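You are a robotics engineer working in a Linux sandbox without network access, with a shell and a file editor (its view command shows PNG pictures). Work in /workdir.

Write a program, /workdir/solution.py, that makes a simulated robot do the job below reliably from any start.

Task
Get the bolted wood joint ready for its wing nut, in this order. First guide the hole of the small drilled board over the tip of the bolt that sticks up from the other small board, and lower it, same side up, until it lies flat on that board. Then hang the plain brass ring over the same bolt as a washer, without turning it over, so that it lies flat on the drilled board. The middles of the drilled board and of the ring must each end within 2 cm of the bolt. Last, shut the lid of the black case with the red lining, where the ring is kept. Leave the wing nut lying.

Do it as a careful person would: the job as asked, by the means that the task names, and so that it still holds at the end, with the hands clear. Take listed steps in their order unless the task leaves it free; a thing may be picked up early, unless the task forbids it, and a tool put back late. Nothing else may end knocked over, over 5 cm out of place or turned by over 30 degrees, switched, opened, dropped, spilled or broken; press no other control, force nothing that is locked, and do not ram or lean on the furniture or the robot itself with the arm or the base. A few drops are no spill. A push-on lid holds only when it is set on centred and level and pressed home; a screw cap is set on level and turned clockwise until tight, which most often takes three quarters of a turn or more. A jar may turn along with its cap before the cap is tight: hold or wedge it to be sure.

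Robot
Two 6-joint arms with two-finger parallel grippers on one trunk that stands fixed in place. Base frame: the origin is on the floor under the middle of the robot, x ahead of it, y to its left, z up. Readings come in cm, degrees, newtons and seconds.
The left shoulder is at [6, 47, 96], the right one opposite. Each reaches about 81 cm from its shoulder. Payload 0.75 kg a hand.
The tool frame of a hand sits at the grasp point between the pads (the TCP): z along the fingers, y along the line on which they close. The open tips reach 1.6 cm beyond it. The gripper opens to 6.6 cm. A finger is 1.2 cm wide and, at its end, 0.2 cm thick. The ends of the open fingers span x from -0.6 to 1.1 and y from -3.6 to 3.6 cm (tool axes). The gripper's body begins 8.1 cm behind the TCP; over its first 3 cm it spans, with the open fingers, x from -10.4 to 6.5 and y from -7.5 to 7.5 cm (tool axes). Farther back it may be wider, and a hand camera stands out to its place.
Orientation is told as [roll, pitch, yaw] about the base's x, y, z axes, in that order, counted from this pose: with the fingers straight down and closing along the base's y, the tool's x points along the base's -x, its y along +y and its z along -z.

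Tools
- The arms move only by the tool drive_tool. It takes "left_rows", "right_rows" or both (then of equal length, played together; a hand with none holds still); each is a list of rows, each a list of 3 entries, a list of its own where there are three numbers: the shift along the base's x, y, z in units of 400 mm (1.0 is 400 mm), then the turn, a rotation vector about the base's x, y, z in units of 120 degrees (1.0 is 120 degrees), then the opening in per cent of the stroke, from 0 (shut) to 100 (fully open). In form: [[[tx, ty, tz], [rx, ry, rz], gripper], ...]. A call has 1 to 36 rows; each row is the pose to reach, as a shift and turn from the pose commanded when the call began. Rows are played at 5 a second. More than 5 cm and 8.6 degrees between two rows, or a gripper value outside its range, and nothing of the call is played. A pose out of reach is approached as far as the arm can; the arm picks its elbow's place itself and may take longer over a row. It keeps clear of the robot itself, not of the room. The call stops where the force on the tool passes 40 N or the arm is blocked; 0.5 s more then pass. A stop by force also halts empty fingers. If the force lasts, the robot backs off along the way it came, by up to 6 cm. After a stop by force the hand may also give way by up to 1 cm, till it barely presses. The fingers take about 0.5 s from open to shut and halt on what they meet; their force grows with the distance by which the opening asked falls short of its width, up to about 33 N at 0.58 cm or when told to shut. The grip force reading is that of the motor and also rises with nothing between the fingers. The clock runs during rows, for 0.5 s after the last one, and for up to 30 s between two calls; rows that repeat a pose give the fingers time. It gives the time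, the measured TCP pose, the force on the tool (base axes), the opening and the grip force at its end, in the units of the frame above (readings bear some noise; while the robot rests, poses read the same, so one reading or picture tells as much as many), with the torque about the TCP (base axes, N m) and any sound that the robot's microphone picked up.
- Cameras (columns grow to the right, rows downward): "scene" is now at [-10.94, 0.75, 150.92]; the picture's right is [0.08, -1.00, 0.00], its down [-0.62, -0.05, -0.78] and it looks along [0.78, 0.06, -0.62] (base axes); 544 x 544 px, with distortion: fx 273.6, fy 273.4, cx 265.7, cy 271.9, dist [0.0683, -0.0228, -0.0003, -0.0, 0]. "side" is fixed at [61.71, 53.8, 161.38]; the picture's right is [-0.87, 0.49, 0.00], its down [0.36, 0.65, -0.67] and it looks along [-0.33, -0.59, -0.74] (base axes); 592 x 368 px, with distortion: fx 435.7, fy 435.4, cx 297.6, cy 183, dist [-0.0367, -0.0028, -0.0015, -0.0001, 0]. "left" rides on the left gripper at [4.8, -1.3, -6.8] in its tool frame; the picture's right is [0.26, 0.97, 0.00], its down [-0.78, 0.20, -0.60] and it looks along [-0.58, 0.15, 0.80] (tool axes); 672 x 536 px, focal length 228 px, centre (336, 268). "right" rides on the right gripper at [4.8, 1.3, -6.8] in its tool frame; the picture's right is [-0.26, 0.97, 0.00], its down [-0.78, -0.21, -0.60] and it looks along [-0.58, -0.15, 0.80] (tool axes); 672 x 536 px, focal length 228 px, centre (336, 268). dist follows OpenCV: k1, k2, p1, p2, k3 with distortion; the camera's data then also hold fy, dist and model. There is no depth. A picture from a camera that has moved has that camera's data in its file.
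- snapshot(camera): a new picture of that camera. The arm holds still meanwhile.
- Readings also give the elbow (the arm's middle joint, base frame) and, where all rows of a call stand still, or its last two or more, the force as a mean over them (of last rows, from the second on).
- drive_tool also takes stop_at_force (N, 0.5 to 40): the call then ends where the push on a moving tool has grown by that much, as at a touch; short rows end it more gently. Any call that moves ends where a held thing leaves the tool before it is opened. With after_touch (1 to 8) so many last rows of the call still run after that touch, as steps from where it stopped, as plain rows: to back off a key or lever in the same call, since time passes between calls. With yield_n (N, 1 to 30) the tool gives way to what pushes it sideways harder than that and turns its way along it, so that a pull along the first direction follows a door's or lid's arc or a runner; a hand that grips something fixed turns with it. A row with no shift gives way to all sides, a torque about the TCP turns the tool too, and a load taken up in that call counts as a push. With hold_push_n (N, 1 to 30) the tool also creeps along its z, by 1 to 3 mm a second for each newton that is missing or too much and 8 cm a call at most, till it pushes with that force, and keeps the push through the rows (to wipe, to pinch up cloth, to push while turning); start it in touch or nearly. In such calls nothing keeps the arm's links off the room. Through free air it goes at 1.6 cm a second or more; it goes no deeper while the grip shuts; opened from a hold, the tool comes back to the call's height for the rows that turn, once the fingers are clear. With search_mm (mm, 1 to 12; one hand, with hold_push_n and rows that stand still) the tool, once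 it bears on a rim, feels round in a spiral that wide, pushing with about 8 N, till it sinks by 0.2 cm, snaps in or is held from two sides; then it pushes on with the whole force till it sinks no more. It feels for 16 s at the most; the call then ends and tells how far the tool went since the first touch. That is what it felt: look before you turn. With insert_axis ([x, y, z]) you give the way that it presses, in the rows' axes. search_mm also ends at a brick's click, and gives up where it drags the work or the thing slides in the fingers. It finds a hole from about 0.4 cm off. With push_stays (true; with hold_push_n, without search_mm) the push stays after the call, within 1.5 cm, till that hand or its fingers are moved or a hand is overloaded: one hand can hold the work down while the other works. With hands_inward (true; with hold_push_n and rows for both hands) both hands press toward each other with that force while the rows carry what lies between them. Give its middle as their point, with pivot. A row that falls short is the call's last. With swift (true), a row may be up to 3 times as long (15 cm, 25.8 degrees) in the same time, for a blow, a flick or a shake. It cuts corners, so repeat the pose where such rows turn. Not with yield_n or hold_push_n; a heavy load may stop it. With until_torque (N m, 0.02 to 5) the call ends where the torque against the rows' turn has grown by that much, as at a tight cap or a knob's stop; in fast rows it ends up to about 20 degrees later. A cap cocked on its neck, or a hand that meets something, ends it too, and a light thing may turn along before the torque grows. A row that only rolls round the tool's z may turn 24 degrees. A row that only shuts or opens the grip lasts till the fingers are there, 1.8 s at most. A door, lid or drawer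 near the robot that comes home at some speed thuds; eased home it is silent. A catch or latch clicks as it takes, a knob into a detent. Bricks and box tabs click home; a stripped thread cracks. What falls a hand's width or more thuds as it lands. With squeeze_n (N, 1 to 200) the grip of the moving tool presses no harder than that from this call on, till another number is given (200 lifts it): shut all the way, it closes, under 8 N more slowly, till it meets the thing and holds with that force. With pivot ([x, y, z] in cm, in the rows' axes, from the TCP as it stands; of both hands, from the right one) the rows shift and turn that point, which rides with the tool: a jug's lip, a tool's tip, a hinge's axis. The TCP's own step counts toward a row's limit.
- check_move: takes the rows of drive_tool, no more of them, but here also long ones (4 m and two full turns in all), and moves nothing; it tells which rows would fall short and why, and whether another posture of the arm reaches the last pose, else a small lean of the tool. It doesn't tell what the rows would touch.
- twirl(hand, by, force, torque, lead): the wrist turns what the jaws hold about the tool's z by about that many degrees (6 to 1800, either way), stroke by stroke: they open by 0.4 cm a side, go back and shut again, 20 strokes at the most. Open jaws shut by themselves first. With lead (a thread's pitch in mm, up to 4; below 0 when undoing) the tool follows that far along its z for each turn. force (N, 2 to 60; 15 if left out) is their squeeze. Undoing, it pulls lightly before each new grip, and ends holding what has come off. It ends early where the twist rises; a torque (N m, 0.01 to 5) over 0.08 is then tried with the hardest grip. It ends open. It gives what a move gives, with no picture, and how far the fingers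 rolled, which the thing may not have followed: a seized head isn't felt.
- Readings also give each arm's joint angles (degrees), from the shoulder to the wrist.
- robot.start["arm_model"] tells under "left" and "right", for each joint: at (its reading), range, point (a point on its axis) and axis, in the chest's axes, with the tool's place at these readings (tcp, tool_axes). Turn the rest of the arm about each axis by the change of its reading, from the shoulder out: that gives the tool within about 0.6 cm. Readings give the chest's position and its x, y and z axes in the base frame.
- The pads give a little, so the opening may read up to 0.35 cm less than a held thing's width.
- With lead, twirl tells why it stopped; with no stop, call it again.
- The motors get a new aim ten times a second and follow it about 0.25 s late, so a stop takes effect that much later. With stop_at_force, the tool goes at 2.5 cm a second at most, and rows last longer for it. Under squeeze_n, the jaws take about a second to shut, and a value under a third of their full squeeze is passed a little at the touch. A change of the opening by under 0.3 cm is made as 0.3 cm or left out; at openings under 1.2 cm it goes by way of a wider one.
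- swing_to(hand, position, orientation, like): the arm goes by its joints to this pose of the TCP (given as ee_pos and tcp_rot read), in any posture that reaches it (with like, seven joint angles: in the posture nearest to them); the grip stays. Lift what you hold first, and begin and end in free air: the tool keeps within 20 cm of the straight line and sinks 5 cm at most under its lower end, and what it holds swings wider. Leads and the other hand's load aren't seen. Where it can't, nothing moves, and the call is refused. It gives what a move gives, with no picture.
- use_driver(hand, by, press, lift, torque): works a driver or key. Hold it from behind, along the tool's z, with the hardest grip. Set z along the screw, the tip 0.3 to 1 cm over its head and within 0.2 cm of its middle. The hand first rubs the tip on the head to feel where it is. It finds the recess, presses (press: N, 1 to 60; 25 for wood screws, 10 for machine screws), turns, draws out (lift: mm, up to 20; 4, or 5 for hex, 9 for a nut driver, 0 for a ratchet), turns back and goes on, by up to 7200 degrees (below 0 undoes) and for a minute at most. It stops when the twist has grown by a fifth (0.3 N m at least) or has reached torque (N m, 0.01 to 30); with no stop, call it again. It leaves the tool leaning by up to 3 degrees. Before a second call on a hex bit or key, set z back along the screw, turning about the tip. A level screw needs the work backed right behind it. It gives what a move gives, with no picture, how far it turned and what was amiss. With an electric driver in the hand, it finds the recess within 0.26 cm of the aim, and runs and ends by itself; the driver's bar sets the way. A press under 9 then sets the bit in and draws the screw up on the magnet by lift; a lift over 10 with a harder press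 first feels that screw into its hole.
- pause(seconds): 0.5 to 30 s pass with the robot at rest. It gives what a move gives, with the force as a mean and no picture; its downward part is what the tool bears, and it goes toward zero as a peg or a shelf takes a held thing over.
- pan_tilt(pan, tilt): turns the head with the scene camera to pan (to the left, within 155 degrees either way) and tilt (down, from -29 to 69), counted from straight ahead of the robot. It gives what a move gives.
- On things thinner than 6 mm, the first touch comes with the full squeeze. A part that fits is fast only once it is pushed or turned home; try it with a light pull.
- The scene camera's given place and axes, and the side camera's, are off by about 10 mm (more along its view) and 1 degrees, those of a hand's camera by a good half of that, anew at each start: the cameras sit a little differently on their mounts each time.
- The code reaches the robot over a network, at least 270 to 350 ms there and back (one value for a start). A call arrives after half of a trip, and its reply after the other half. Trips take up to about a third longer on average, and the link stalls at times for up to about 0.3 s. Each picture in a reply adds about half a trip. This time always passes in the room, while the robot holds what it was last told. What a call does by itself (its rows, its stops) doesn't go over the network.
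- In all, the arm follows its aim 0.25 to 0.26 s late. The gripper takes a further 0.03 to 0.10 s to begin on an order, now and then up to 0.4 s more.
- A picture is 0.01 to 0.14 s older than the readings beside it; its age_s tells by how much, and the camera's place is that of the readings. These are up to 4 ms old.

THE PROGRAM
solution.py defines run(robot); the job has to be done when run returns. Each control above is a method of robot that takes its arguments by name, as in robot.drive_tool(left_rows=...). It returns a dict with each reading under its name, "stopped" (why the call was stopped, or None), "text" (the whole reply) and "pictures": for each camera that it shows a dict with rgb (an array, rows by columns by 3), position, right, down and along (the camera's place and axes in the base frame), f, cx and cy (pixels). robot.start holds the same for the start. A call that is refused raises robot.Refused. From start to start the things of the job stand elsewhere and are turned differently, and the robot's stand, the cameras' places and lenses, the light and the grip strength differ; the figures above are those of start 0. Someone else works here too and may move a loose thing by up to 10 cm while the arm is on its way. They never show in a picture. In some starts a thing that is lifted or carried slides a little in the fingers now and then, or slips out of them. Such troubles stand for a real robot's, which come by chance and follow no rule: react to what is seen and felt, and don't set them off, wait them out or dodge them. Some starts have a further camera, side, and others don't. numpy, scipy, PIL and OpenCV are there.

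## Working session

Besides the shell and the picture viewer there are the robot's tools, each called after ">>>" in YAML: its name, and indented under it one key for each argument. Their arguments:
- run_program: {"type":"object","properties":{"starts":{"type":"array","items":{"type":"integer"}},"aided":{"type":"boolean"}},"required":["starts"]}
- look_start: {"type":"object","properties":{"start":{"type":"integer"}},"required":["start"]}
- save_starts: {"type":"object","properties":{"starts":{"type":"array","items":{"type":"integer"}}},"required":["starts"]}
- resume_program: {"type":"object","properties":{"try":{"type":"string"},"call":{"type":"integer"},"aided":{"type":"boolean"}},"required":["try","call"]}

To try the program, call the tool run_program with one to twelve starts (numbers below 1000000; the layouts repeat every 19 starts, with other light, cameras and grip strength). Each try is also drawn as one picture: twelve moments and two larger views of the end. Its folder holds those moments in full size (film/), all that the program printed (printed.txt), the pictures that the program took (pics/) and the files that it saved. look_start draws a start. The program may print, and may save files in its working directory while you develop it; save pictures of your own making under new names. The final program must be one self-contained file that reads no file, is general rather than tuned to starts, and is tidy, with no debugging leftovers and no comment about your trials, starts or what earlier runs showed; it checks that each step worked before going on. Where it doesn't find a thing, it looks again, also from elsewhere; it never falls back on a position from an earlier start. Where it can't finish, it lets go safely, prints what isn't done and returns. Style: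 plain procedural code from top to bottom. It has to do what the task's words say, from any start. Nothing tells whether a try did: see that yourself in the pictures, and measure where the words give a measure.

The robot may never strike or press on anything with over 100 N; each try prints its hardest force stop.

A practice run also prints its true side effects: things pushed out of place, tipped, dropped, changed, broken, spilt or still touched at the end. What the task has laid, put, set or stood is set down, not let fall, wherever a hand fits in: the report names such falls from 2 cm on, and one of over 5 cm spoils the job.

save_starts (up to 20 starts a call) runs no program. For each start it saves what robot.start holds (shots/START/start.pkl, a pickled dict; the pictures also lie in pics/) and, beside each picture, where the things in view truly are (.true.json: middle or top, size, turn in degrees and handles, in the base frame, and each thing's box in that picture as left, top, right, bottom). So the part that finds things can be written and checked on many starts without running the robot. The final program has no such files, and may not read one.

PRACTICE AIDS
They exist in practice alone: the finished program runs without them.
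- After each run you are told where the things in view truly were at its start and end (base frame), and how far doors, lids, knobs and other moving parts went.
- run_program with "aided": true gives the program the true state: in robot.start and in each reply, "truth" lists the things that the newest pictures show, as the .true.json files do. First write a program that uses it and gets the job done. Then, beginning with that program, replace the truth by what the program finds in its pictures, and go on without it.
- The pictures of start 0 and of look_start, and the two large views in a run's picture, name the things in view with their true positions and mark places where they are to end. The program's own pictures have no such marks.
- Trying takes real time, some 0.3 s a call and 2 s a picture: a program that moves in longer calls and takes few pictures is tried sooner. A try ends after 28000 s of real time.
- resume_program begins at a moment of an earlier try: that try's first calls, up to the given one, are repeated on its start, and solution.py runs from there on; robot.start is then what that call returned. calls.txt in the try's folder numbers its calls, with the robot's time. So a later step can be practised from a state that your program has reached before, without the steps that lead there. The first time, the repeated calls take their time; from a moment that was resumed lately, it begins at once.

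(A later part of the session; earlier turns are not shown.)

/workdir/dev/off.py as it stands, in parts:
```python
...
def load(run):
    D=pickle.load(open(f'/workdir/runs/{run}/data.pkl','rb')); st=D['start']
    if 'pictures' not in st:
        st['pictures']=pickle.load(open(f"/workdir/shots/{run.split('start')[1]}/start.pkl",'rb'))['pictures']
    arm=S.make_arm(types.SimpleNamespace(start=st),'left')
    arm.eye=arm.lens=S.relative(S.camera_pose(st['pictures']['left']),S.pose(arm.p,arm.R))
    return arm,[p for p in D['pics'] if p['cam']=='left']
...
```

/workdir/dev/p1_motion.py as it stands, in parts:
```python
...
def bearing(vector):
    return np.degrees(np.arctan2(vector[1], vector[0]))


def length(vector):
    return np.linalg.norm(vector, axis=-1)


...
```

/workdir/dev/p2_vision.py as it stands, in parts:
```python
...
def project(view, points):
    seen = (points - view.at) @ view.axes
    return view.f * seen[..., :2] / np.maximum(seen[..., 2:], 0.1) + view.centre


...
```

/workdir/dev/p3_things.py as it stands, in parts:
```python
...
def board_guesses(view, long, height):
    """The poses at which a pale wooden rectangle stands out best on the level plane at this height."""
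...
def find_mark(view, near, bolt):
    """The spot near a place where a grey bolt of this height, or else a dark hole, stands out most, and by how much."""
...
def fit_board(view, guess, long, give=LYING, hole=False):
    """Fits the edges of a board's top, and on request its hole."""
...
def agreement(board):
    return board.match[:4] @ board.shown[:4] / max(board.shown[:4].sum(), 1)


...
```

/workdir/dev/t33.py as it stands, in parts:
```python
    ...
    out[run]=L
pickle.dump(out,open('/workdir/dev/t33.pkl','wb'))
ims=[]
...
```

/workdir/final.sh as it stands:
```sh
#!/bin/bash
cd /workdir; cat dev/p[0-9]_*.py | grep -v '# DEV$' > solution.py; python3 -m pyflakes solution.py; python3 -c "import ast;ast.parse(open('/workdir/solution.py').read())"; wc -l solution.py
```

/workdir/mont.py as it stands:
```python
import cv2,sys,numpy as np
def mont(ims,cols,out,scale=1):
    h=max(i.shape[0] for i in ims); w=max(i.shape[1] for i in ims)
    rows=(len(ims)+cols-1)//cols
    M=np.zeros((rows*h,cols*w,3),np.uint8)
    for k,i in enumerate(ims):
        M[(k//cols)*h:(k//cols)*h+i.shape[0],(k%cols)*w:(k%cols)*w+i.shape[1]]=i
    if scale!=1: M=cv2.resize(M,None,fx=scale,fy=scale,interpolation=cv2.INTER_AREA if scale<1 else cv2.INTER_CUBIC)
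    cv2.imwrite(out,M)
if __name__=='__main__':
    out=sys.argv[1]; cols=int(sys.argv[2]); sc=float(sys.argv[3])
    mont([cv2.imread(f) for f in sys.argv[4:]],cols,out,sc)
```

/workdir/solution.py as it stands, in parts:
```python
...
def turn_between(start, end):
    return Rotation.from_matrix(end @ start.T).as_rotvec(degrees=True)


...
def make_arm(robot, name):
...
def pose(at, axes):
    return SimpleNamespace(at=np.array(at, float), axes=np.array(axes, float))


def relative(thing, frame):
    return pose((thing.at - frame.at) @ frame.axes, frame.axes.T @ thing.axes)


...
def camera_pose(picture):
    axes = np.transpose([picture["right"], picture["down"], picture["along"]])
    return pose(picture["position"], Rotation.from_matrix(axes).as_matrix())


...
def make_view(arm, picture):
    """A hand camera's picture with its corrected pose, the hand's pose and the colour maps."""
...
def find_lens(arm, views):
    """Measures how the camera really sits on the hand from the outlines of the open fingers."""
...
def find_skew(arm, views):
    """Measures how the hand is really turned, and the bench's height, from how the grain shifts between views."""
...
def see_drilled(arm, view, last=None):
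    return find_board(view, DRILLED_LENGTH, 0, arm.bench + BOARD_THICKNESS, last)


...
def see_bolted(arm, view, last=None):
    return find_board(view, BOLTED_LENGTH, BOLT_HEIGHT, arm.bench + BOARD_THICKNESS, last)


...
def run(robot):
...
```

View /workdir/v/a118.png

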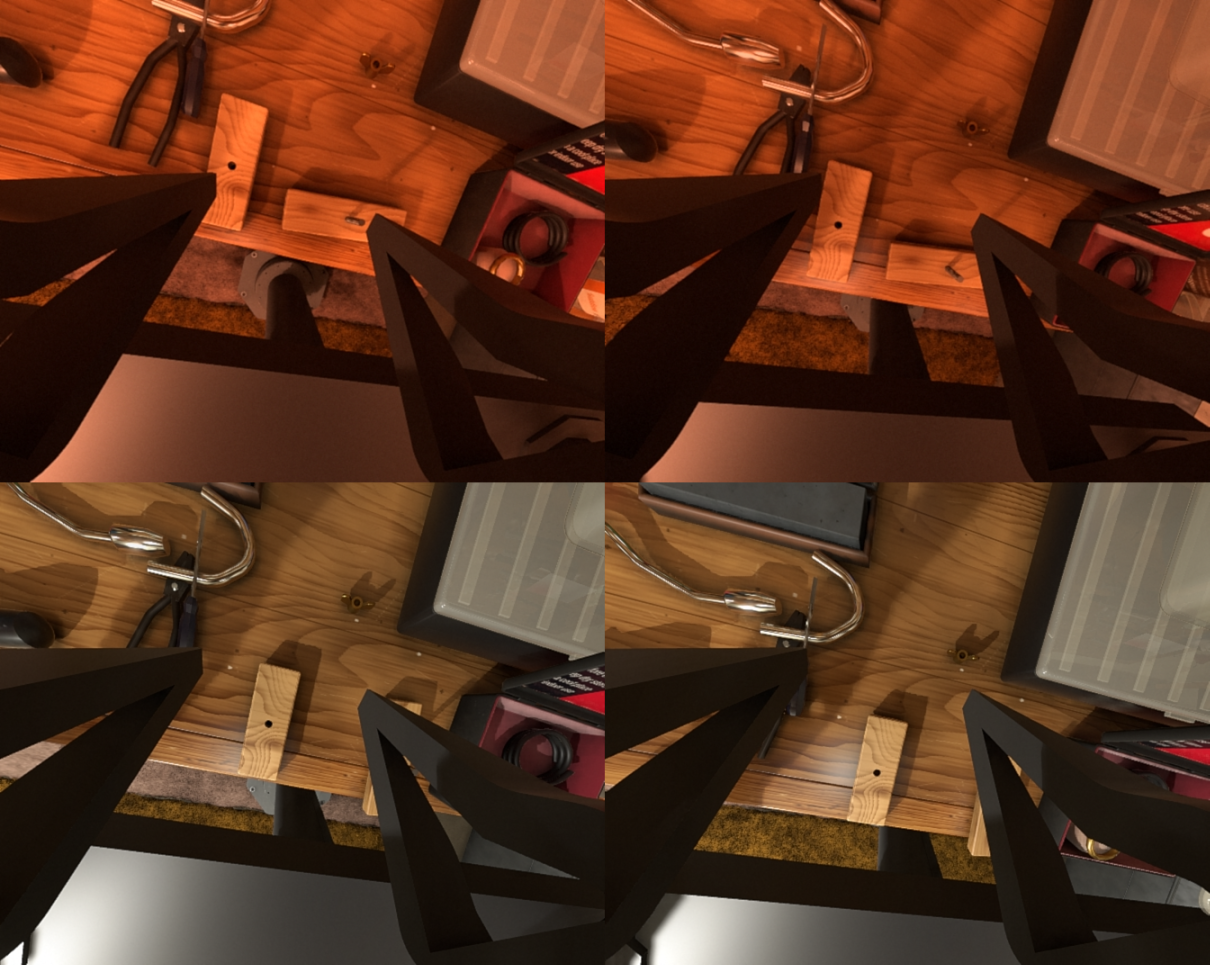

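```bash
cd /workdir && cat > dev/t40.py <<'E'
import glob,json,cv2,numpy as np,os,re
np.set_printoptions(precision=2,suppress=True,linewidth=200)
def bench(f,xs=(36,60),ys=(0,28)):
    c=json.load(open(f.replace('.png','.json'))); im=cv2.imread(f)[...,::-1].astype(np.float32)
    P=np.mgrid[xs[0]:xs[1]:0.5,ys[0]:ys[1]:0.5,80:81].reshape(3,-1).T
    s=(P-c['position'])@np.transpose([c['right'],c['down'],c['along']])
    u=(c['f']*s[:,:2]/s[:,2:]+[c['cx'],c['cy']]).round().astype(int)
    ok=(s[:,2]>0)&(u[:,0]>=0)&(u[:,0]<672)&(u[:,1]>=0)&(u[:,1]<536)
    v=cv2.GaussianBlur(im,(0,0),1)[u[ok,1],u[ok,0]]+3
    v=v[v[:,0]>np.percentile(v[:,0],40)]
    return np.median(v[:,0]),np.median(v[:,1]/v[:,0]),np.median(v[:,2]/v[:,1])
if __name__=='__main__':
    seen={}
    for r in sorted(glob.glob('runs/0[1-9]*_start*')):
        n=int(r.split('start')[1]); L=sorted(glob.glob(r+'/pics/*_left.png'))
        if len(L)>3 and int(r[5:8])>=19: seen[n]=np.r_[bench(L[2]),bench(L[0])]
    A=np.array([np.r_[n,v] for n,v in seen.items()])
    print(len(A)); print(np.percentile(A[:,1:],[0,5,25,50,75,95,100],axis=0))
    for k in (1,2,3):
        o=A[np.argsort(A[:,k])]; print('by',k); print(o[:4]); print(o[-4:])
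    print(seen[119])
E
python3 dev/t40.py
```

```text
88
[[122.74   0.39   0.36 112.17   0.39   0.35]
 [131.03   0.6    0.48 127.92   0.61   0.48]
 [143.61   0.63   0.5  146.09   0.63   0.49]
 [152.5    0.64   0.5  155.22   0.65   0.5 ]
 [166.07   0.66   0.51 166.73   0.66   0.52]
 [185.97   0.68   0.54 185.6    0.69   0.54]
 [198.84   0.72   0.57 193.01   0.72   0.58]]
by 1
[[  7.   122.74   0.66   0.5  129.3    0.67   0.5 ]
 [119.   126.59   0.66   0.51 125.51   0.66   0.51]
 [ 79.   128.31   0.64   0.48 154.34   0.64   0.49]
 [ 88.   129.7    0.67   0.53 149.22   0.68   0.53]]
[[ 94.   189.23   0.62   0.5  170.7    0.61   0.49]
 [ 17.   191.7    0.64   0.51 179.61   0.64   0.5 ]
 [ 93.   193.08   0.63   0.5  176.17   0.63   0.49]
 [ 58.   198.84   0.68   0.55 191.4    0.7    0.55]]
by 2
[[118.   180.14   0.39   0.36 167.99   0.39   0.35]
 [105.   158.09   0.6    0.48 161.37   0.61   0.48]
 [114.   143.28   0.6    0.48 159.57   0.61   0.48]
 [  2.   153.95   0.6    0.5  149.03   0.6    0.5 ]]
[[ 72.   142.45   0.69   0.53 114.7    0.67   0.52]
 [126.   140.86   0.69   0.52 155.43   0.69   0.51]
 [ 62.   143.7    0.69   0.57 154.33   0.69   0.56]
 [ 70.   165.12   0.72   0.57 177.     0.72   0.58]]
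by 3
[[118.   180.14   0.39   0.36 167.99   0.39   0.35]
 [  0.   139.72   0.62   0.47 134.61   0.62   0.47]
 [104.   147.78   0.64   0.47 157.43   0.64   0.48]
 [114.   143.28   0.6    0.48 159.57   0.61   0.48]]
[[ 85.   153.08   0.61   0.56 112.17   0.59   0.53]
 [ 62.   143.7    0.69   0.57 154.33   0.69   0.56]
 [117.   161.89   0.66   0.57 163.64   0.66   0.57]
 [ 70.   165.12   0.72   0.57 177.     0.72   0.58]]
[126.59   0.66   0.51 125.51   0.66   0.51]
```

>>> save_starts:
  starts: [118,119,1000,1001,1002,1003,1004,1005,1006,1007,1008,1009,1010,1011,1012,1013,1014,1015,1016,1017]

```text
shots/118: start.pkl, pics/000_scene.true.json, pics/000_right.true.json, pics/000_left.true.json, pics/000_side.true.json
shots/119: start.pkl, pics/000_scene.true.json, pics/000_right.true.json, pics/000_left.true.json, pics/000_side.true.json
shots/1000: start.pkl, pics/000_scene.true.json, pics/000_right.true.json, pics/000_left.true.json, pics/000_side.true.json
shots/1001: start.pkl, pics/000_scene.true.json, pics/000_right.true.json, pics/000_left.true.json, pics/000_side.true.json
shots/1002: start.pkl, pics/000_scene.true.json, pics/000_right.true.json, pics/000_left.true.json, pics/000_side.true.json
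shots/1003: start.pkl, pics/000_scene.true.json, pics/000_right.true.json, pics/000_left.true.json, pics/000_side.true.json
shots/1004: start.pkl, pics/000_scene.true.json, pics/000_right.true.json, pics/000_left.true.json, pics/000_side.true.json
shots/1005: start.pkl, pics/000_scene.true.json, pics/000_right.true.json, pics/000_left.true.json, pics/000_side.true.json
shots/1006: start.pkl, pics/000_scene.true.json, pics/000_right.true.json, pics/000_left.true.json, pics/000_side.true.json
shots/1007: start.pkl, pics/000_scene.true.json, pics/000_right.true.json, pics/000_left.true.json, pics/000_side.true.json
shots/1008: start.pkl, pics/000_scene.true.json, pics/000_right.true.json, pics/000_left.true.json, pics/000_side.true.json
shots/1009: start.pkl, pics/000_scene.true.json, pics/000_right.true.json, pics/000_left.true.json, pics/000_side.true.json
shots/1010: start.pkl, pics/000_scene.true.json, pics/000_right.true.json, pics/000_left.true.json, pics/000_side.true.json
shots/1011: start.pkl, pics/000_scene.true.json, pics/000_right.true.json, pics/000_left.true.json, pics/000_side.true.json
start 1012: the simulator could not run this start; take another
shots/1013: start.pkl, pics/000_scene.true.json, pics/000_right.true.json, pics/000_left.true.json, pics/000_side.true.json
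shots/1014: start.pkl, pics/000_scene.true.json, pics/000_right.true.json, pics/000_left.true.json, pics/000_side.true.json
shots/1015: start.pkl, pics/000_scene.true.json, pics/000_right.true.json, pics/000_left.true.json, pics/000_side.true.json
shots/1016: start.pkl, pics/000_scene.true.json, pics/000_right.true.json, pics/000_left.true.json, pics/000_side.true.json
shots/1017: start.pkl, pics/000_scene.true.json, pics/000_right.true.json, pics/000_left.true.json, pics/000_side.true.json
```

>>> save_starts:
  starts: [1020,1021,1022,1023,1024,1025,1026,1027,1028,1029,1030,1031,1032,1033,1034,1035,1036,1037,1038,1039]

```text
shots/1020: start.pkl, pics/000_scene.true.json, pics/000_right.true.json, pics/000_left.true.json, pics/000_side.true.json
shots/1021: start.pkl, pics/000_scene.true.json, pics/000_right.true.json, pics/000_left.true.json, pics/000_side.true.json
shots/1022: start.pkl, pics/000_scene.true.json, pics/000_right.true.json, pics/000_left.true.json, pics/000_side.true.json
shots/1023: start.pkl, pics/000_scene.true.json, pics/000_right.true.json, pics/000_left.true.json, pics/000_side.true.json
shots/1024: start.pkl, pics/000_scene.true.json, pics/000_right.true.json, pics/000_left.true.json, pics/000_side.true.json
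shots/1025: start.pkl, pics/000_scene.true.json, pics/000_right.true.json, pics/000_left.true.json, pics/000_side.true.json
shots/1026: start.pkl, pics/000_scene.true.json, pics/000_right.true.json, pics/000_left.true.json, pics/000_side.true.json
shots/1027: start.pkl, pics/000_scene.true.json, pics/000_right.true.json, pics/000_left.true.json, pics/000_side.true.json
shots/1028: start.pkl, pics/000_scene.true.json, pics/000_right.true.json, pics/000_left.true.json, pics/000_side.true.json
shots/1029: start.pkl, pics/000_scene.true.json, pics/000_right.true.json, pics/000_left.true.json, pics/000_side.true.json
shots/1030: start.pkl, pics/000_scene.true.json, pics/000_right.true.json, pics/000_left.true.json, pics/000_side.true.json
shots/1031: start.pkl, pics/000_scene.true.json, pics/000_right.true.json, pics/000_left.true.json, pics/000_side.true.json
shots/1032: start.pkl, pics/000_scene.true.json, pics/000_right.true.json, pics/000_left.true.json, pics/000_side.true.json
shots/1033: start.pkl, pics/000_scene.true.json, pics/000_right.true.json, pics/000_left.true.json, pics/000_side.true.json
shots/1034: start.pkl, pics/000_scene.true.json, pics/000_right.true.json, pics/000_left.true.json, pics/000_side.true.json
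shots/1035: start.pkl, pics/000_scene.true.json, pics/000_right.true.json, pics/000_left.true.json, pics/000_side.true.json
shots/1036: start.pkl, pics/000_scene.true.json, pics/000_right.true.json, pics/000_left.true.json, pics/000_side.true.json
shots/1037: start.pkl, pics/000_scene.true.json, pics/000_right.true.json, pics/000_left.true.json, pics/000_side.true.json
shots/1038: start.pkl, pics/000_scene.true.json, pics/000_right.true.json, pics/000_left.true.json, pics/000_side.true.json
shots/1039: start.pkl, pics/000_scene.true.json, pics/000_right.true.json, pics/000_left.true.json, pics/000_side.true.json
```

>>> save_starts:
  starts: [1040,1041,1042,1043,1044,1045,1046,1047,1048,1049,1050,1051,1052,1053,1054,1055,1056,1057,1058,1059]

```text
shots/1040: start.pkl, pics/000_scene.true.json, pics/000_right.true.json, pics/000_left.true.json, pics/000_side.true.json
shots/1041: start.pkl, pics/000_scene.true.json, pics/000_right.true.json, pics/000_left.true.json, pics/000_side.true.json
shots/1042: start.pkl, pics/000_scene.true.json, pics/000_right.true.json, pics/000_left.true.json, pics/000_side.true.json
shots/1043: start.pkl, pics/000_scene.true.json, pics/000_right.true.json, pics/000_left.true.json, pics/000_side.true.json
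shots/1044: start.pkl, pics/000_scene.true.json, pics/000_right.true.json, pics/000_left.true.json, pics/000_side.true.json
shots/1045: start.pkl, pics/000_scene.true.json, pics/000_right.true.json, pics/000_left.true.json, pics/000_side.true.json
shots/1046: start.pkl, pics/000_scene.true.json, pics/000_right.true.json, pics/000_left.true.json, pics/000_side.true.json
shots/1047: start.pkl, pics/000_scene.true.json, pics/000_right.true.json, pics/000_left.true.json, pics/000_side.true.json
shots/1048: start.pkl, pics/000_scene.true.json, pics/000_right.true.json, pics/000_left.true.json, pics/000_side.true.json
shots/1049: start.pkl, pics/000_scene.true.json, pics/000_right.true.json, pics/000_left.true.json, pics/000_side.true.json
shots/1050: start.pkl, pics/000_scene.true.json, pics/000_right.true.json, pics/000_left.true.json, pics/000_side.true.json
shots/1051: start.pkl, pics/000_scene.true.json, pics/000_right.true.json, pics/000_left.true.json, pics/000_side.true.json
shots/1052: start.pkl, pics/000_scene.true.json, pics/000_right.true.json, pics/000_left.true.json, pics/000_side.true.json
shots/1053: start.pkl, pics/000_scene.true.json, pics/000_right.true.json, pics/000_left.true.json, pics/000_side.true.json
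shots/1054: start.pkl, pics/000_scene.true.json, pics/000_right.true.json, pics/000_left.true.json, pics/000_side.true.json
shots/1055: start.pkl, pics/000_scene.true.json, pics/000_right.true.json, pics/000_left.true.json, pics/000_side.true.json
shots/1056: start.pkl, pics/000_scene.true.json, pics/000_right.true.json, pics/000_left.true.json, pics/000_side.true.json
shots/1057: start.pkl, pics/000_scene.true.json, pics/000_right.true.json, pics/000_left.true.json, pics/000_side.true.json
shots/1058: start.pkl, pics/000_scene.true.json, pics/000_right.true.json, pics/000_left.true.json, pics/000_side.true.json
shots/1059: start.pkl, pics/000_scene.true.json, pics/000_right.true.json, pics/000_left.true.json, pics/000_side.true.json
```

>>> save_starts:
  starts: [1060,1061,1062,1063,1064,1065,1066,1067,1068,1069,1070,1071,1072,1073,1074,1075,1076,1077,1078,1079]

```text
shots/1060: start.pkl, pics/000_scene.true.json, pics/000_right.true.json, pics/000_left.true.json, pics/000_side.true.json
shots/1061: start.pkl, pics/000_scene.true.json, pics/000_right.true.json, pics/000_left.true.json, pics/000_side.true.json
shots/1062: start.pkl, pics/000_scene.true.json, pics/000_right.true.json, pics/000_left.true.json, pics/000_side.true.json
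shots/1063: start.pkl, pics/000_scene.true.json, pics/000_right.true.json, pics/000_left.true.json, pics/000_side.true.json
shots/1064: start.pkl, pics/000_scene.true.json, pics/000_right.true.json, pics/000_left.true.json, pics/000_side.true.json
shots/1065: start.pkl, pics/000_scene.true.json, pics/000_right.true.json, pics/000_left.true.json, pics/000_side.true.json
shots/1066: start.pkl, pics/000_scene.true.json, pics/000_right.true.json, pics/000_left.true.json, pics/000_side.true.json
shots/1067: start.pkl, pics/000_scene.true.json, pics/000_right.true.json, pics/000_left.true.json, pics/000_side.true.json
shots/1068: start.pkl, pics/000_scene.true.json, pics/000_right.true.json, pics/000_left.true.json, pics/000_side.true.json
shots/1069: start.pkl, pics/000_scene.true.json, pics/000_right.true.json, pics/000_left.true.json, pics/000_side.true.json
shots/1070: start.pkl, pics/000_scene.true.json, pics/000_right.true.json, pics/000_left.true.json, pics/000_side.true.json
shots/1071: start.pkl, pics/000_scene.true.json, pics/000_right.true.json, pics/000_left.true.json, pics/000_side.true.json
shots/1072: start.pkl, pics/000_scene.true.json, pics/000_right.true.json, pics/000_left.true.json, pics/000_side.true.json
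shots/1073: start.pkl, pics/000_scene.true.json, pics/000_right.true.json, pics/000_left.true.json, pics/000_side.true.json
shots/1074: start.pkl, pics/000_scene.true.json, pics/000_right.true.json, pics/000_left.true.json, pics/000_side.true.json
shots/1075: start.pkl, pics/000_scene.true.json, pics/000_right.true.json, pics/000_left.true.json, pics/000_side.true.json
shots/1076: start.pkl, pics/000_scene.true.json, pics/000_right.true.json, pics/000_left.true.json, pics/000_side.true.json
shots/1077: start.pkl, pics/000_scene.true.json, pics/000_right.true.json, pics/000_left.true.json, pics/000_side.true.json
shots/1078: start.pkl, pics/000_scene.true.json, pics/000_right.true.json, pics/000_left.true.json, pics/000_side.true.json
shots/1079: start.pkl, pics/000_scene.true.json, pics/000_right.true.json, pics/000_left.true.json, pics/000_side.true.json
```

>>> save_starts:
  starts: [1080,1081,1082,1083,1084,1085,1086,1087,1088,1089,1090,1091,1092,1093,1094,1095,1096,1097,1098,1099]

```text
shots/1080: start.pkl, pics/000_scene.true.json, pics/000_right.true.json, pics/000_left.true.json, pics/000_side.true.json
shots/1081: start.pkl, pics/000_scene.true.json, pics/000_right.true.json, pics/000_left.true.json, pics/000_side.true.json
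shots/1082: start.pkl, pics/000_scene.true.json, pics/000_right.true.json, pics/000_left.true.json, pics/000_side.true.json
shots/1083: start.pkl, pics/000_scene.true.json, pics/000_right.true.json, pics/000_left.true.json, pics/000_side.true.json
shots/1084: start.pkl, pics/000_scene.true.json, pics/000_right.true.json, pics/000_left.true.json, pics/000_side.true.json
shots/1085: start.pkl, pics/000_scene.true.json, pics/000_right.true.json, pics/000_left.true.json, pics/000_side.true.json
shots/1086: start.pkl, pics/000_scene.true.json, pics/000_right.true.json, pics/000_left.true.json, pics/000_side.true.json
shots/1087: start.pkl, pics/000_scene.true.json, pics/000_right.true.json, pics/000_left.true.json, pics/000_side.true.json
shots/1088: start.pkl, pics/000_scene.true.json, pics/000_right.true.json, pics/000_left.true.json, pics/000_side.true.json
shots/1089: start.pkl, pics/000_scene.true.json, pics/000_right.true.json, pics/000_left.true.json, pics/000_side.true.json
shots/1090: start.pkl, pics/000_scene.true.json, pics/000_right.true.json, pics/000_left.true.json, pics/000_side.true.json
shots/1091: start.pkl, pics/000_scene.true.json, pics/000_right.true.json, pics/000_left.true.json, pics/000_side.true.json
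shots/1092: start.pkl, pics/000_scene.true.json, pics/000_right.true.json, pics/000_left.true.json, pics/000_side.true.json
shots/1093: start.pkl, pics/000_scene.true.json, pics/000_right.true.json, pics/000_left.true.json, pics/000_side.true.json
shots/1094: start.pkl, pics/000_scene.true.json, pics/000_right.true.json, pics/000_left.true.json, pics/000_side.true.json
shots/1095: start.pkl, pics/000_scene.true.json, pics/000_right.true.json, pics/000_left.true.json, pics/000_side.true.json
shots/1096: start.pkl, pics/000_scene.true.json, pics/000_right.true.json, pics/000_left.true.json, pics/000_side.true.json
shots/1097: start.pkl, pics/000_scene.true.json, pics/000_right.true.json, pics/000_left.true.json, pics/000_side.true.json
shots/1098: start.pkl, pics/000_scene.true.json, pics/000_right.true.json, pics/000_left.true.json, pics/000_side.true.json
shots/1099: start.pkl, pics/000_scene.true.json, pics/000_right.true.json, pics/000_left.true.json, pics/000_side.true.json
```

>>> save_starts:
  starts: [1100,1101,1102,1103,1104,1105,1106,1107,1108,1109,1110,1111,1112,1113,1114,1115,1116,1117,1118,1119]

```text
shots/1100: start.pkl, pics/000_scene.true.json, pics/000_right.true.json, pics/000_left.true.json, pics/000_side.true.json
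shots/1101: start.pkl, pics/000_scene.true.json, pics/000_right.true.json, pics/000_left.true.json, pics/000_side.true.json
shots/1102: start.pkl, pics/000_scene.true.json, pics/000_right.true.json, pics/000_left.true.json, pics/000_side.true.json
shots/1103: start.pkl, pics/000_scene.true.json, pics/000_right.true.json, pics/000_left.true.json, pics/000_side.true.json
shots/1104: start.pkl, pics/000_scene.true.json, pics/000_right.true.json, pics/000_left.true.json, pics/000_side.true.json
shots/1105: start.pkl, pics/000_scene.true.json, pics/000_right.true.json, pics/000_left.true.json, pics/000_side.true.json
shots/1106: start.pkl, pics/000_scene.true.json, pics/000_right.true.json, pics/000_left.true.json, pics/000_side.true.json
shots/1107: start.pkl, pics/000_scene.true.json, pics/000_right.true.json, pics/000_left.true.json, pics/000_side.true.json
shots/1108: start.pkl, pics/000_scene.true.json, pics/000_right.true.json, pics/000_left.true.json, pics/000_side.true.json
shots/1109: start.pkl, pics/000_scene.true.json, pics/000_right.true.json, pics/000_left.true.json, pics/000_side.true.json
shots/1110: start.pkl, pics/000_scene.true.json, pics/000_right.true.json, pics/000_left.true.json, pics/000_side.true.json
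shots/1111: start.pkl, pics/000_scene.true.json, pics/000_right.true.json, pics/000_left.true.json, pics/000_side.true.json
shots/1112: start.pkl, pics/000_scene.true.json, pics/000_right.true.json, pics/000_left.true.json, pics/000_side.true.json
shots/1113: start.pkl, pics/000_scene.true.json, pics/000_right.true.json, pics/000_left.true.json, pics/000_side.true.json
shots/1114: start.pkl, pics/000_scene.true.json, pics/000_right.true.json, pics/000_left.true.json, pics/000_side.true.json
shots/1115: start.pkl, pics/000_scene.true.json, pics/000_right.true.json, pics/000_left.true.json, pics/000_side.true.json
shots/1116: start.pkl, pics/000_scene.true.json, pics/000_right.true.json, pics/000_left.true.json, pics/000_side.true.json
shots/1117: start.pkl, pics/000_scene.true.json, pics/000_right.true.json, pics/000_left.true.json, pics/000_side.true.json
shots/1118: start.pkl, pics/000_scene.true.json, pics/000_right.true.json, pics/000_left.true.json, pics/000_side.true.json
shots/1119: start.pkl, pics/000_scene.true.json, pics/000_right.true.json, pics/000_left.true.json, pics/000_side.true.json
```

```bash
cd /workdir && cat > dev/t41.py <<'E'
import sys; sys.path.insert(0,'dev')
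from t40 import *
A=[]
for d in glob.glob('shots/*'):
    n=int(d.split('/')[1])
    if os.path.exists(d+'/pics/000_left.png'): A.append(np.r_[n,bench(d+'/pics/000_left.png'),bench(d+'/pics/000_right.png',(36,60),(-8,20))])
A=np.array(A); print(len(A)); print(np.percentile(A[:,1:],[0,5,50,95,100],axis=0))
for k in (1,2,3):
    o=A[np.argsort(A[:,k])]; print('by',k); print(o[:4]); print(o[-3:])
E
python3 dev/t41.py; python3 mont.py v/b118.png 4 0.45 shots/118/pics/000_{scene,left,right,side}.png shots/119/pics/000_{scene,left,right,side}.png
```

```text
138
[[111.27   0.39   0.35  72.01   0.59   0.47]
 [126.49   0.61   0.48  94.9    0.62   0.49]
 [153.78   0.65   0.5  140.86   0.65   0.52]
 [188.97   0.7    0.54 177.76   0.73   0.69]
 [215.64   0.73   0.56 198.7    0.78   0.84]]
by 1
[[1035.    111.27    0.6     0.47  180.57    0.64    0.51]
 [   3.    116.12    0.67    0.53   91.21    0.67    0.58]
 [1069.    116.53    0.61    0.47  141.01    0.63    0.49]
 [1047.    124.85    0.65    0.5   127.57    0.68    0.52]]
[[1100.    200.5     0.65    0.49  167.22    0.67    0.5 ]
 [1036.    215.27    0.69    0.5   170.23    0.66    0.51]
 [1027.    215.64    0.66    0.5   141.38    0.62    0.47]]
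by 2
[[ 118.    167.99    0.39    0.35  144.18    0.63    0.52]
 [1035.    111.27    0.6     0.47  180.57    0.64    0.51]
 [1079.    156.62    0.6     0.47   88.03    0.7     0.75]
 [   2.    149.03    0.6     0.5   134.93    0.64    0.51]]
[[1042.    129.9     0.7     0.54   92.28    0.66    0.59]
 [1034.    165.75    0.71    0.53  138.47    0.69    0.56]
 [1112.    178.72    0.73    0.55  185.08    0.72    0.58]]
by 3
[[ 118.    167.99    0.39    0.35  144.18    0.63    0.52]
 [1078.    133.25    0.62    0.46   89.54    0.64    0.5 ]
 [1035.    111.27    0.6     0.47  180.57    0.64    0.51]
 [   0.    134.61    0.62    0.47  106.72    0.73    0.6 ]]
[[1112.    178.72    0.73    0.55  185.08    0.72    0.58]
 [1097.    154.2     0.7     0.56   86.79    0.7     0.67]
 [1116.    137.05    0.68    0.56  103.36    0.7     0.59]]
```

View /workdir/v/b118.png

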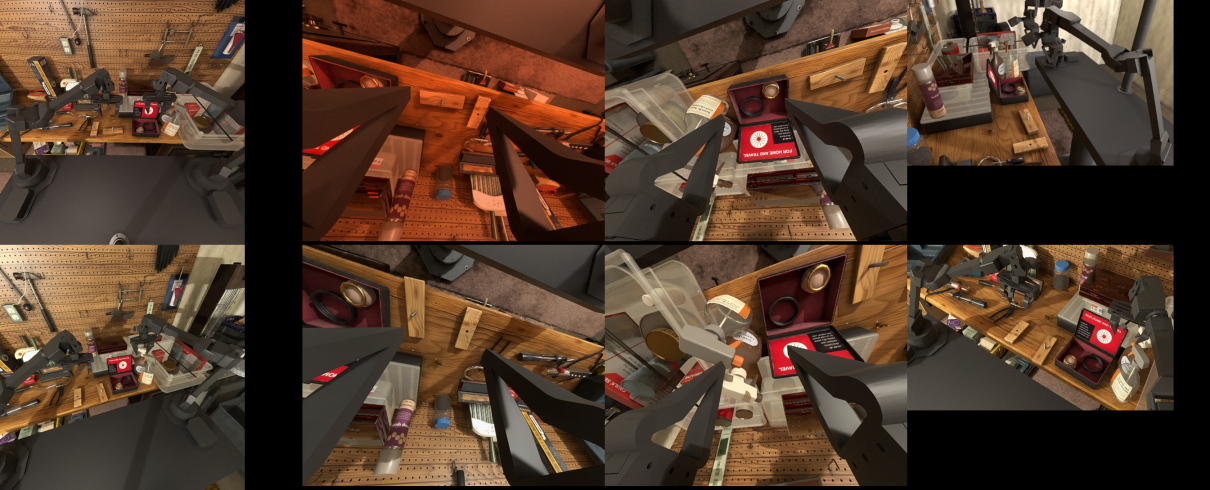

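```bash
cd /workdir && cat > dev/t42.py <<'E'
import sys; sys.path.insert(0,'dev')
from t40 import *
def fingers(f,side):
    im=cv2.GaussianBlur(cv2.imread(f)[...,::-1].astype(np.float32),(0,0),2)
    c=json.load(open(f.replace('.png','.json')))
    return im
# mask of the fingers: pixels that stay dark in every start
for cam in ('left','right'):
    ims=[cv2.GaussianBlur(cv2.imread(f)[...,2],(0,0),2) for f in sorted(glob.glob(f'runs/03[2359]_*/pics/00[2-5]_{cam}.png'))]
    ims+=[cv2.GaussianBlur(cv2.imread(f)[...,2],(0,0),2) for f in sorted(glob.glob(f'shots/10[0-3]*/pics/000_{cam}.png'))]
    m=np.percentile(ims,92,axis=0)<80
    cv2.imwrite(f'v/m_{cam}.png',np.uint8(m)*255)
    rows=[]
    for r in sorted(glob.glob('runs/0[23]*_start*')):
        n=int(r.split('start')[1]); L=sorted(glob.glob(r+f'/pics/*_{cam}.png'))
        if len(L)<3 or int(r[5:8]) not in (28,32,33,35,39): continue
        out=[n]
        for f in (L[0],L[1],L[2]):
            v=cv2.GaussianBlur(cv2.imread(f)[...,::-1].astype(np.float32),(0,0),2)[m]+0.5
            out+=[np.median(v[:,0]),np.median(v[:,1]/v[:,0]),np.median(v[:,2]/v[:,1])]
        if cam=='left': out+=bench(L[2])[1:]
        rows.append(out)
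    A=np.array(rows); print(cam,len(A)); print(np.percentile(A[A[:,0]!=118,1:],[0,5,50,95,100],axis=0)); print(A[A[:,0]==118])
    if cam=='left':
        B=A[A[:,0]!=118]
        for k in (2,5,8): print('bench/finger',np.percentile(B[:,10]/B[:,k],[0,5,50,95,100]),np.percentile(B[:,11]/B[:,k+1],[0,5,50,95,100]))
print([tuple(np.round(bench(f)[1:],2).tolist()) for f in sorted(glob.glob('runs/039_start118/pics/*_left.png'))[1::25]])
E
python3 dev/t42.py; python3 mont.py v/c.png 4 0.4 v/m_left.png v/m_right.png runs/039_start118/pics/002_right.png runs/039_start119/pics/002_right.png
```

```text
left 60
[[35.62  0.8   0.7  19.14  0.63  0.52 20.76  0.64  0.52  0.6   0.47]
 [43.04  0.82  0.79 21.83  0.66  0.55 21.91  0.66  0.55  0.61  0.48]
 [57.08  0.88  0.85 26.28  0.72  0.63 26.75  0.71  0.61  0.64  0.51]
 [69.79  0.94  0.91 34.03  0.8   0.7  34.18  0.78  0.7   0.69  0.55]
 [77.46  0.98  0.96 48.7   0.86  0.79 45.98  0.85  0.78  0.72  0.57]]
[[118.    55.7    0.48   0.54  25.53   0.3    0.38  29.17   0.32   0.36   0.39   0.36]]
bench/finger [0.7  0.71 0.73 0.76 0.8 ] [0.57 0.58 0.59 0.64 0.68]
bench/finger [0.82 0.83 0.89 0.95 0.97] [0.73 0.75 0.82 0.89 0.92]
bench/finger [0.84 0.86 0.91 0.95 0.97] [0.73 0.78 0.83 0.89 0.92]
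right 59
[[ 37.63   0.78   0.72  40.81   0.81   0.79  72.81   0.59   0.49]
 [ 40.01   0.81   0.77  43.26   0.84   0.81  79.89   0.61   0.5 ]
 [ 48.37   0.87   0.83  49.47   0.89   0.85 101.29   0.65   0.53]
 [ 60.83   0.94   0.91  59.73   0.96   0.93 142.11   0.69   0.58]
 [107.95   0.97   0.96  65.47   0.99   0.96 149.21   0.72   0.65]]
[]
[(0.38999998569488525, 0.3499999940395355), (0.4099999964237213, 0.3700000047683716), (0.4000000059604645, 0.36000001430511475), (0.3799999952316284, 0.3400000035762787), (0.4000000059604645, 0.36000001430511475), (0.4000000059604645, 0.36000001430511475)]
```

View /workdir/v/c.png

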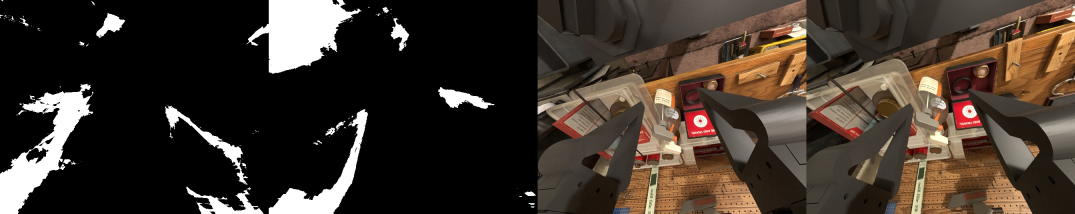

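```bash
cd /workdir && cat > dev/t43.py <<'E'
import sys; sys.path.insert(0,'dev')
from t40 import *
def wood(rgb):
    c=np.log(cv2.resize(np.float32(rgb),None,fx=0.25,fy=0.25,interpolation=cv2.INTER_AREA).reshape(-1,3)+3)
    c=c[c.sum(1)>np.median(c.sum(1))]
    w=c[:,0]-c[:,2]
    c=c[w>np.percentile(w,Q)]
    return np.exp([np.median(c[:,0]),np.median(c[:,1]-c[:,0]),np.median(c[:,2]-c[:,1])])
for Q in (40,60,75):
  for cam in ('left','right'):
    rows=[]
    for r in sorted(glob.glob('runs/0[23]*_start*')):
        n=int(r.split('start')[1]); L=sorted(glob.glob(r+f'/pics/*_{cam}.png'))
        if len(L)<2 or int(r[5:8]) not in (28,32,33,35,39): continue
        ref=bench(L[2]) if cam=='left' else (bench(L[2],(30,50),(-8,8)) if len(L)>2 else (np.nan,)*3)
        rows.append(np.r_[n,wood(cv2.imread(L[1])[...,::-1]),ref])
    A=np.array(rows); B=A[A[:,0]!=118]
    print(Q,cam); print(np.percentile(np.c_[B[:,1:4],B[:,4:]/B[:,1:4]],[0,5,50,95,100],axis=0).T.round(3).tolist()[:3]); print('  sd log', np.log(B[:,1:4]).std(0).round(3).tolist(),'sd log ratio to bench',np.log(B[:,4:]/B[:,1:4]).std(0).round(3).tolist(), A[A[:,0]==118,1:4])
E
python3 dev/t43.py
```

```text
40 left
[[122.813, 129.438, 148.438, 176.594, 193.875], [0.596, 0.614, 0.647, 0.69, 0.726], [0.481, 0.489, 0.511, 0.543, 0.579]]
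  sd log [0.09399999678134918, 0.035999998450279236, 0.03700000047683716] sd log ratio to bench [0.07699999958276749, 0.010999999940395355, 0.013000000268220901] [[158.63   0.39   0.35]]
40 right
[[121.438, 126.325, 143.812, 164.456, 172.312], [0.677, 0.698, 0.74, 0.788, 0.806], [0.618, 0.686, 0.739, 0.8, 0.846]]
  sd log [0.083, 0.035, 0.054] sd log ratio to bench [0.086, 0.038, 0.098] [[148.56   0.72   0.72]]
60 left
[[125.062, 128.622, 148.75, 176.759, 197.063], [0.579, 0.601, 0.632, 0.676, 0.709], [0.46, 0.472, 0.497, 0.527, 0.563]]
  sd log [0.0949999988079071, 0.03700000047683716, 0.039000000804662704] sd log ratio to bench [0.07500000298023224, 0.012000000104308128, 0.014999999664723873] [[160.     0.38   0.33]]
60 right
[[122.062, 128.388, 146.062, 168.603, 176.125], [0.636, 0.656, 0.692, 0.737, 0.755], [0.563, 0.587, 0.618, 0.705, 0.756]]
  sd log [0.082, 0.036, 0.062] sd log ratio to bench [0.083, 0.038, 0.103] [[157.75   0.68   0.61]]
75 left
[[119.656, 124.238, 141.937, 172.294, 186.438], [0.567, 0.588, 0.621, 0.665, 0.696], [0.447, 0.46, 0.485, 0.516, 0.553]]
  sd log [0.09799999743700027, 0.03700000047683716, 0.04100000113248825] sd log ratio to bench [0.07599999755620956, 0.014000000432133675, 0.017000000923871994] [[153.     0.37   0.32]]
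75 right
[[126.125, 135.247, 152.125, 174.609, 183.031], [0.61, 0.633, 0.664, 0.709, 0.724], [0.522, 0.544, 0.574, 0.624, 0.636]]
  sd log [0.083, 0.034, 0.039] sd log ratio to bench [0.088, 0.037, 0.097] [[160.66   0.66   0.58]]
```

```bash
cd /workdir && cat > dev/replay.py <<'E'
"""replays the left camera's pictures of an unaided run through a solution file"""
import sys,glob,json,pickle,types,cv2,numpy as np
sys.path[:0]=['/workdir','/workdir/dev']
from mont import mont
np.set_printoptions(precision=2,suppress=True,linewidth=200)
def module(path='/workdir/solution.py'):
    S=types.ModuleType('S'); exec(compile(open(path).read(),'sol','exec'),S.__dict__); return S
def pic(f,cast=None):
    p=json.load(open(f.replace('.png','.json'))); p['rgb']=cv2.imread(f)[...,::-1].copy(); p['file']=f.split('/')[-1]
    if cast is not None: p['rgb']=np.uint8(np.clip(np.round(p['rgb']*np.array(cast)),0,255))
    return p
def setup(S,run,cast=None):
    n=int(run.split('start')[1]); st=pickle.load(open(f'/workdir/shots/{n if n in (118,119) else n%19}/start.pkl','rb'))
    arm=S.make_arm(types.SimpleNamespace(start=st),'left')
    arm.eye=arm.lens=S.relative(S.camera_pose(st['pictures']['left']),S.pose(arm.p,arm.R))
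    P=[pic(f,cast) for f in sorted(glob.glob(f'/workdir/runs/{run}/pics/*_left.png'))[1:24]]
    if hasattr(S,'white_balance'): arm.gain=S.white_balance(P[0])
    S.find_lens(arm,[S.make_view(arm,p) for p in P[1:4]])
    for _ in range(2): S.find_skew(arm,[S.make_view(arm,p) for p in P[1:4]])
    return arm,P
if __name__=='__main__':
    S=module(); arm,P=setup(S,sys.argv[1]); print(arm.bench,arm.lens.at,S.turn_between(np.eye(3),arm.skew))
    for p in P[1:22]:
        v=S.make_view(arm,p); a,b=S.see_drilled(arm,v),S.see_bolted(arm,v)
        print(p['file'],v.hand.at,a and a.at,b and b.at)
E
python3 dev/replay.py 039_start119; L=($(ls runs/039_start119/pics/*_left.png)); python3 mont.py v/d.png 3 0.6 ${L[@]:5:9}
```

```text
79.86536190339719 [ 3.96 -0.38 -6.08] [ 1.34 -0.91  0.47]
009_left.png [38.09 13.91 99.69] [34.82 14.96 81.51] None
011_left.png [44.08 15.82 99.75] [34.9  14.96 81.34] None
015_left.png [41.97 19.83 99.47] [34.99 14.96 81.62] None
016_left.png [41.96 19.83 99.43] [34.99 14.95 81.62] None
020_left.png [31.07 15.83 99.39] [34.72 14.95 81.55] None
022_left.png [38.17 13.8  99.54] [34.86 14.96 81.52] None
025_left.png [30.01  5.55 99.75] [34.75 15.13 81.38] None
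027_left.png [44.06 15.98 99.8 ] [34.94 14.94 81.36] None
031_left.png [32.16 25.69 99.37] None None
036_left.png [ 38.18   3.62 100.03] None None
040_left.png [46.03 25.83 99.37] [35.16 14.9  81.45] None
044_left.png [ 46.19   5.74 100.09] [34.87 15.31 81.25] None
049_left.png [ 46.36   5.64 103.38] [34.96 15.28 81.25] None
050_left.png [ 46.37   5.64 103.37] [34.96 15.28 81.24] None
054_left.png [30.98 15.89 99.4 ] [34.69 14.94 81.53] None
056_left.png [38.09 13.7  99.51] [34.87 14.98 81.53] None
059_left.png [30.19  5.69 99.93] [34.72 15.15 81.47] None
061_left.png [43.98 15.78 99.77] [34.92 14.95 81.36] None
065_left.png [32.11 25.74 99.26] None None
070_left.png [ 38.11   3.6  100.03] None [33.42 -2.11 81.72]
074_left.png [34.61 15.38 91.78] [34.82 14.95 81.57] None
```

View /workdir/v/d.png

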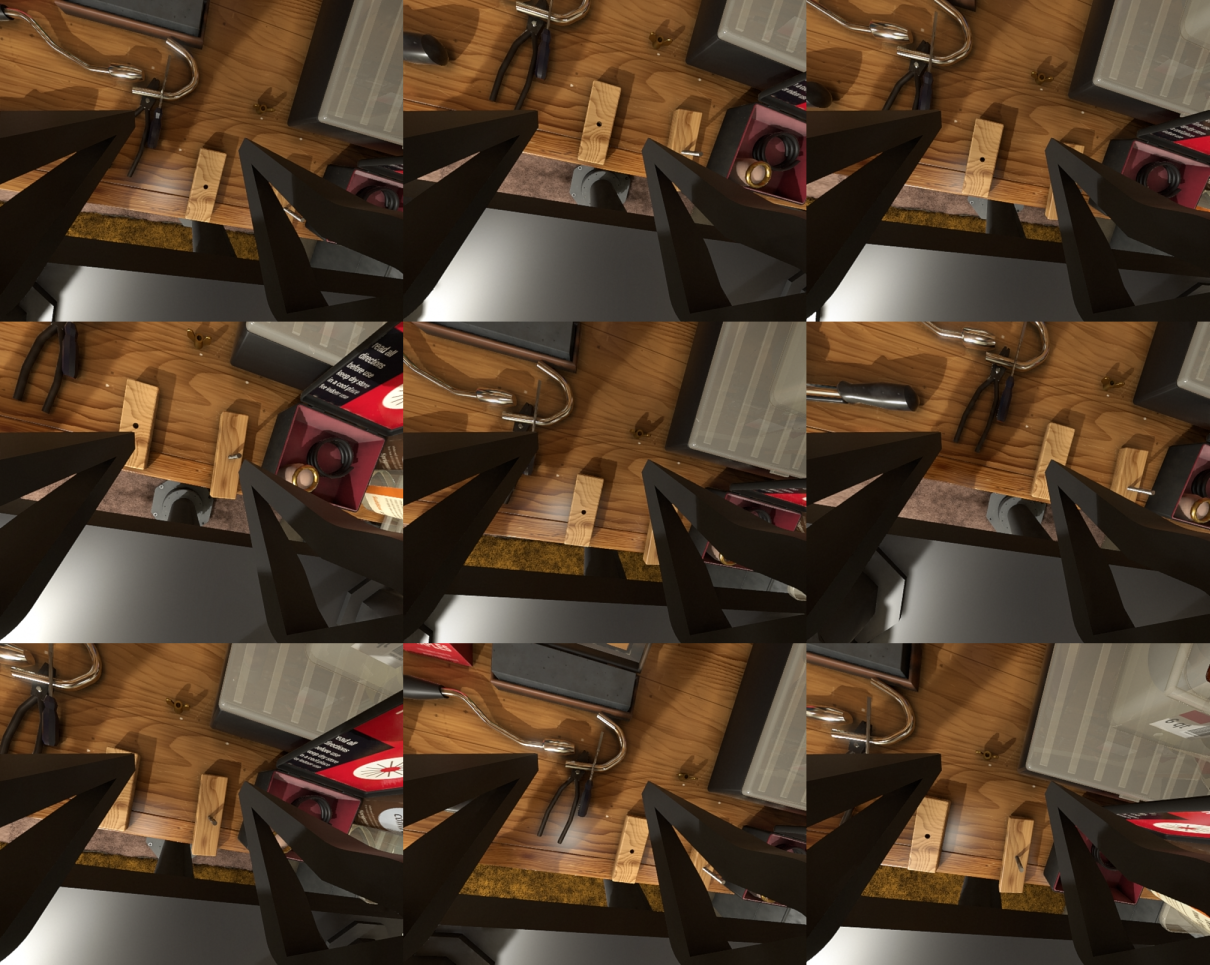

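```bash
cd /workdir && cat > dev/t44.py <<'E'
from replay import *
S=module(); arm,P=setup(S,'039_start119'); ims=[]
for p in P:
    if p['file'][:3] not in ('025','036','044','059','070'): continue
    v=S.make_view(arm,p); h=arm.bench+1.9; print(p['file'])
    for g in S.board_guesses(v,16,h):
        at,c=S.find_mark(v,g.at,4.3)
        b=S.fit_board(v,S.pose(at,g.axes),16)
        if S.length(g.at[:2]-[33.6,-2])<6: print('  ',g.at,round(S.bearing(g.axes[:,0])),at,round(float(c),3),b.at,b.match,b.shown,round(float(S.agreement(b)),2))
    u=S.project(v,np.array([33.5,-2.1,82])).astype(int)
    box=np.s_[max(u[1]-85,0):u[1]+85,u[0]-50:u[0]+50]
    ims.append(cv2.resize(np.uint8(v.rgb[box][...,::-1]),None,fx=2.4,fy=2.4,interpolation=cv2.INTER_CUBIC))
mont(ims,5,'/workdir/v/e.png')
E
python3 dev/t44.py
```

```text
025_left.png
   [33.23 -1.92 81.77] 4 [33.23 -2.22 81.77] 0.205 [33.27 -1.97 81.41] [0.14 1.   1.   1.  ] [0.58 1.   1.   1.  ] 0.86
   [34.88  3.38 81.77] 96 [33.88  3.28 81.77] 0.022 [34.18  3.55 81.84] [0.25 0.25 1.   0.83] [1.  1.  0.5 1. ] 0.52
036_left.png
   [33.51 -2.02 81.77] 4 [33.21 -1.92 81.77] 0.05 [33.42 -2.11 81.68] [1.   0.92 1.   1.  ] [1. 1. 1. 1.] 0.98
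   [38.25 -1.69 81.77] 4 [38.75 -2.39 81.77] 0.035 [38.31 -1.6  82.05] [0.75 0.75 0.   0.5 ] [1. 1. 1. 1.] 0.5
   [39.5  -1.6  81.77] 4 [39.   -2.3  81.77] 0.036 [39.62 -1.48 82.06] [0.67 0.67 0.   0.83] [1. 1. 1. 1.] 0.54
044_left.png
   [33.59 -2.19 81.77] 4 [31.79 -3.29 81.77] 0.068 [31.82 -2.96 81.49] [0.5  0.17 0.33 0.33] [1. 1. 1. 1.] 0.33
   [30.35 -2.41 81.77] 4 [31.85 -3.21 81.77] 0.069 [32.46 -2.   82.02] [1.   0.67 0.67 0.  ] [1. 1. 1. 1.] 0.58
059_left.png
   [33.14 -1.82 81.77] 4 [33.34 -2.32 81.77] 0.187 [33.26 -1.93 81.44] [0.14 1.   1.   1.  ] [0.58 1.   1.   1.  ] 0.86
   [34.79  3.47 81.77] 96 [33.89  3.27 81.77] 0.02 [33.8   3.54 81.66] [0.   0.82 1.   1.  ] [1.   0.92 0.33 1.  ] 0.64
   [37.39 -1.78 81.77] 4 [39.09 -1.98 81.77] 0.037 [38.33 -1.22 82.62] [0.56 0.67 0.   0.83] [0.75 1.   0.83 1.  ] 0.53
070_left.png
   [33.44 -2.03 81.77] 4 [33.34 -1.93 81.77] 0.062 [33.42 -2.11 81.72] [1.   0.92 1.   1.  ] [1. 1. 1. 1.] 0.98
   [37.18 -1.77 81.77] 4 [39.28 -2.37 81.77] 0.036 [39.59 -1.47 82.11] [0.67 0.67 0.   0.83] [1. 1. 1. 1.] 0.54
   [35.5   3.29 81.77] 96 [38.    2.59 81.77] 0.012 [38.47  2.24 80.53] [0.67 0.17 0.   0.5 ] [1. 1. 1. 1.] 0.33
```

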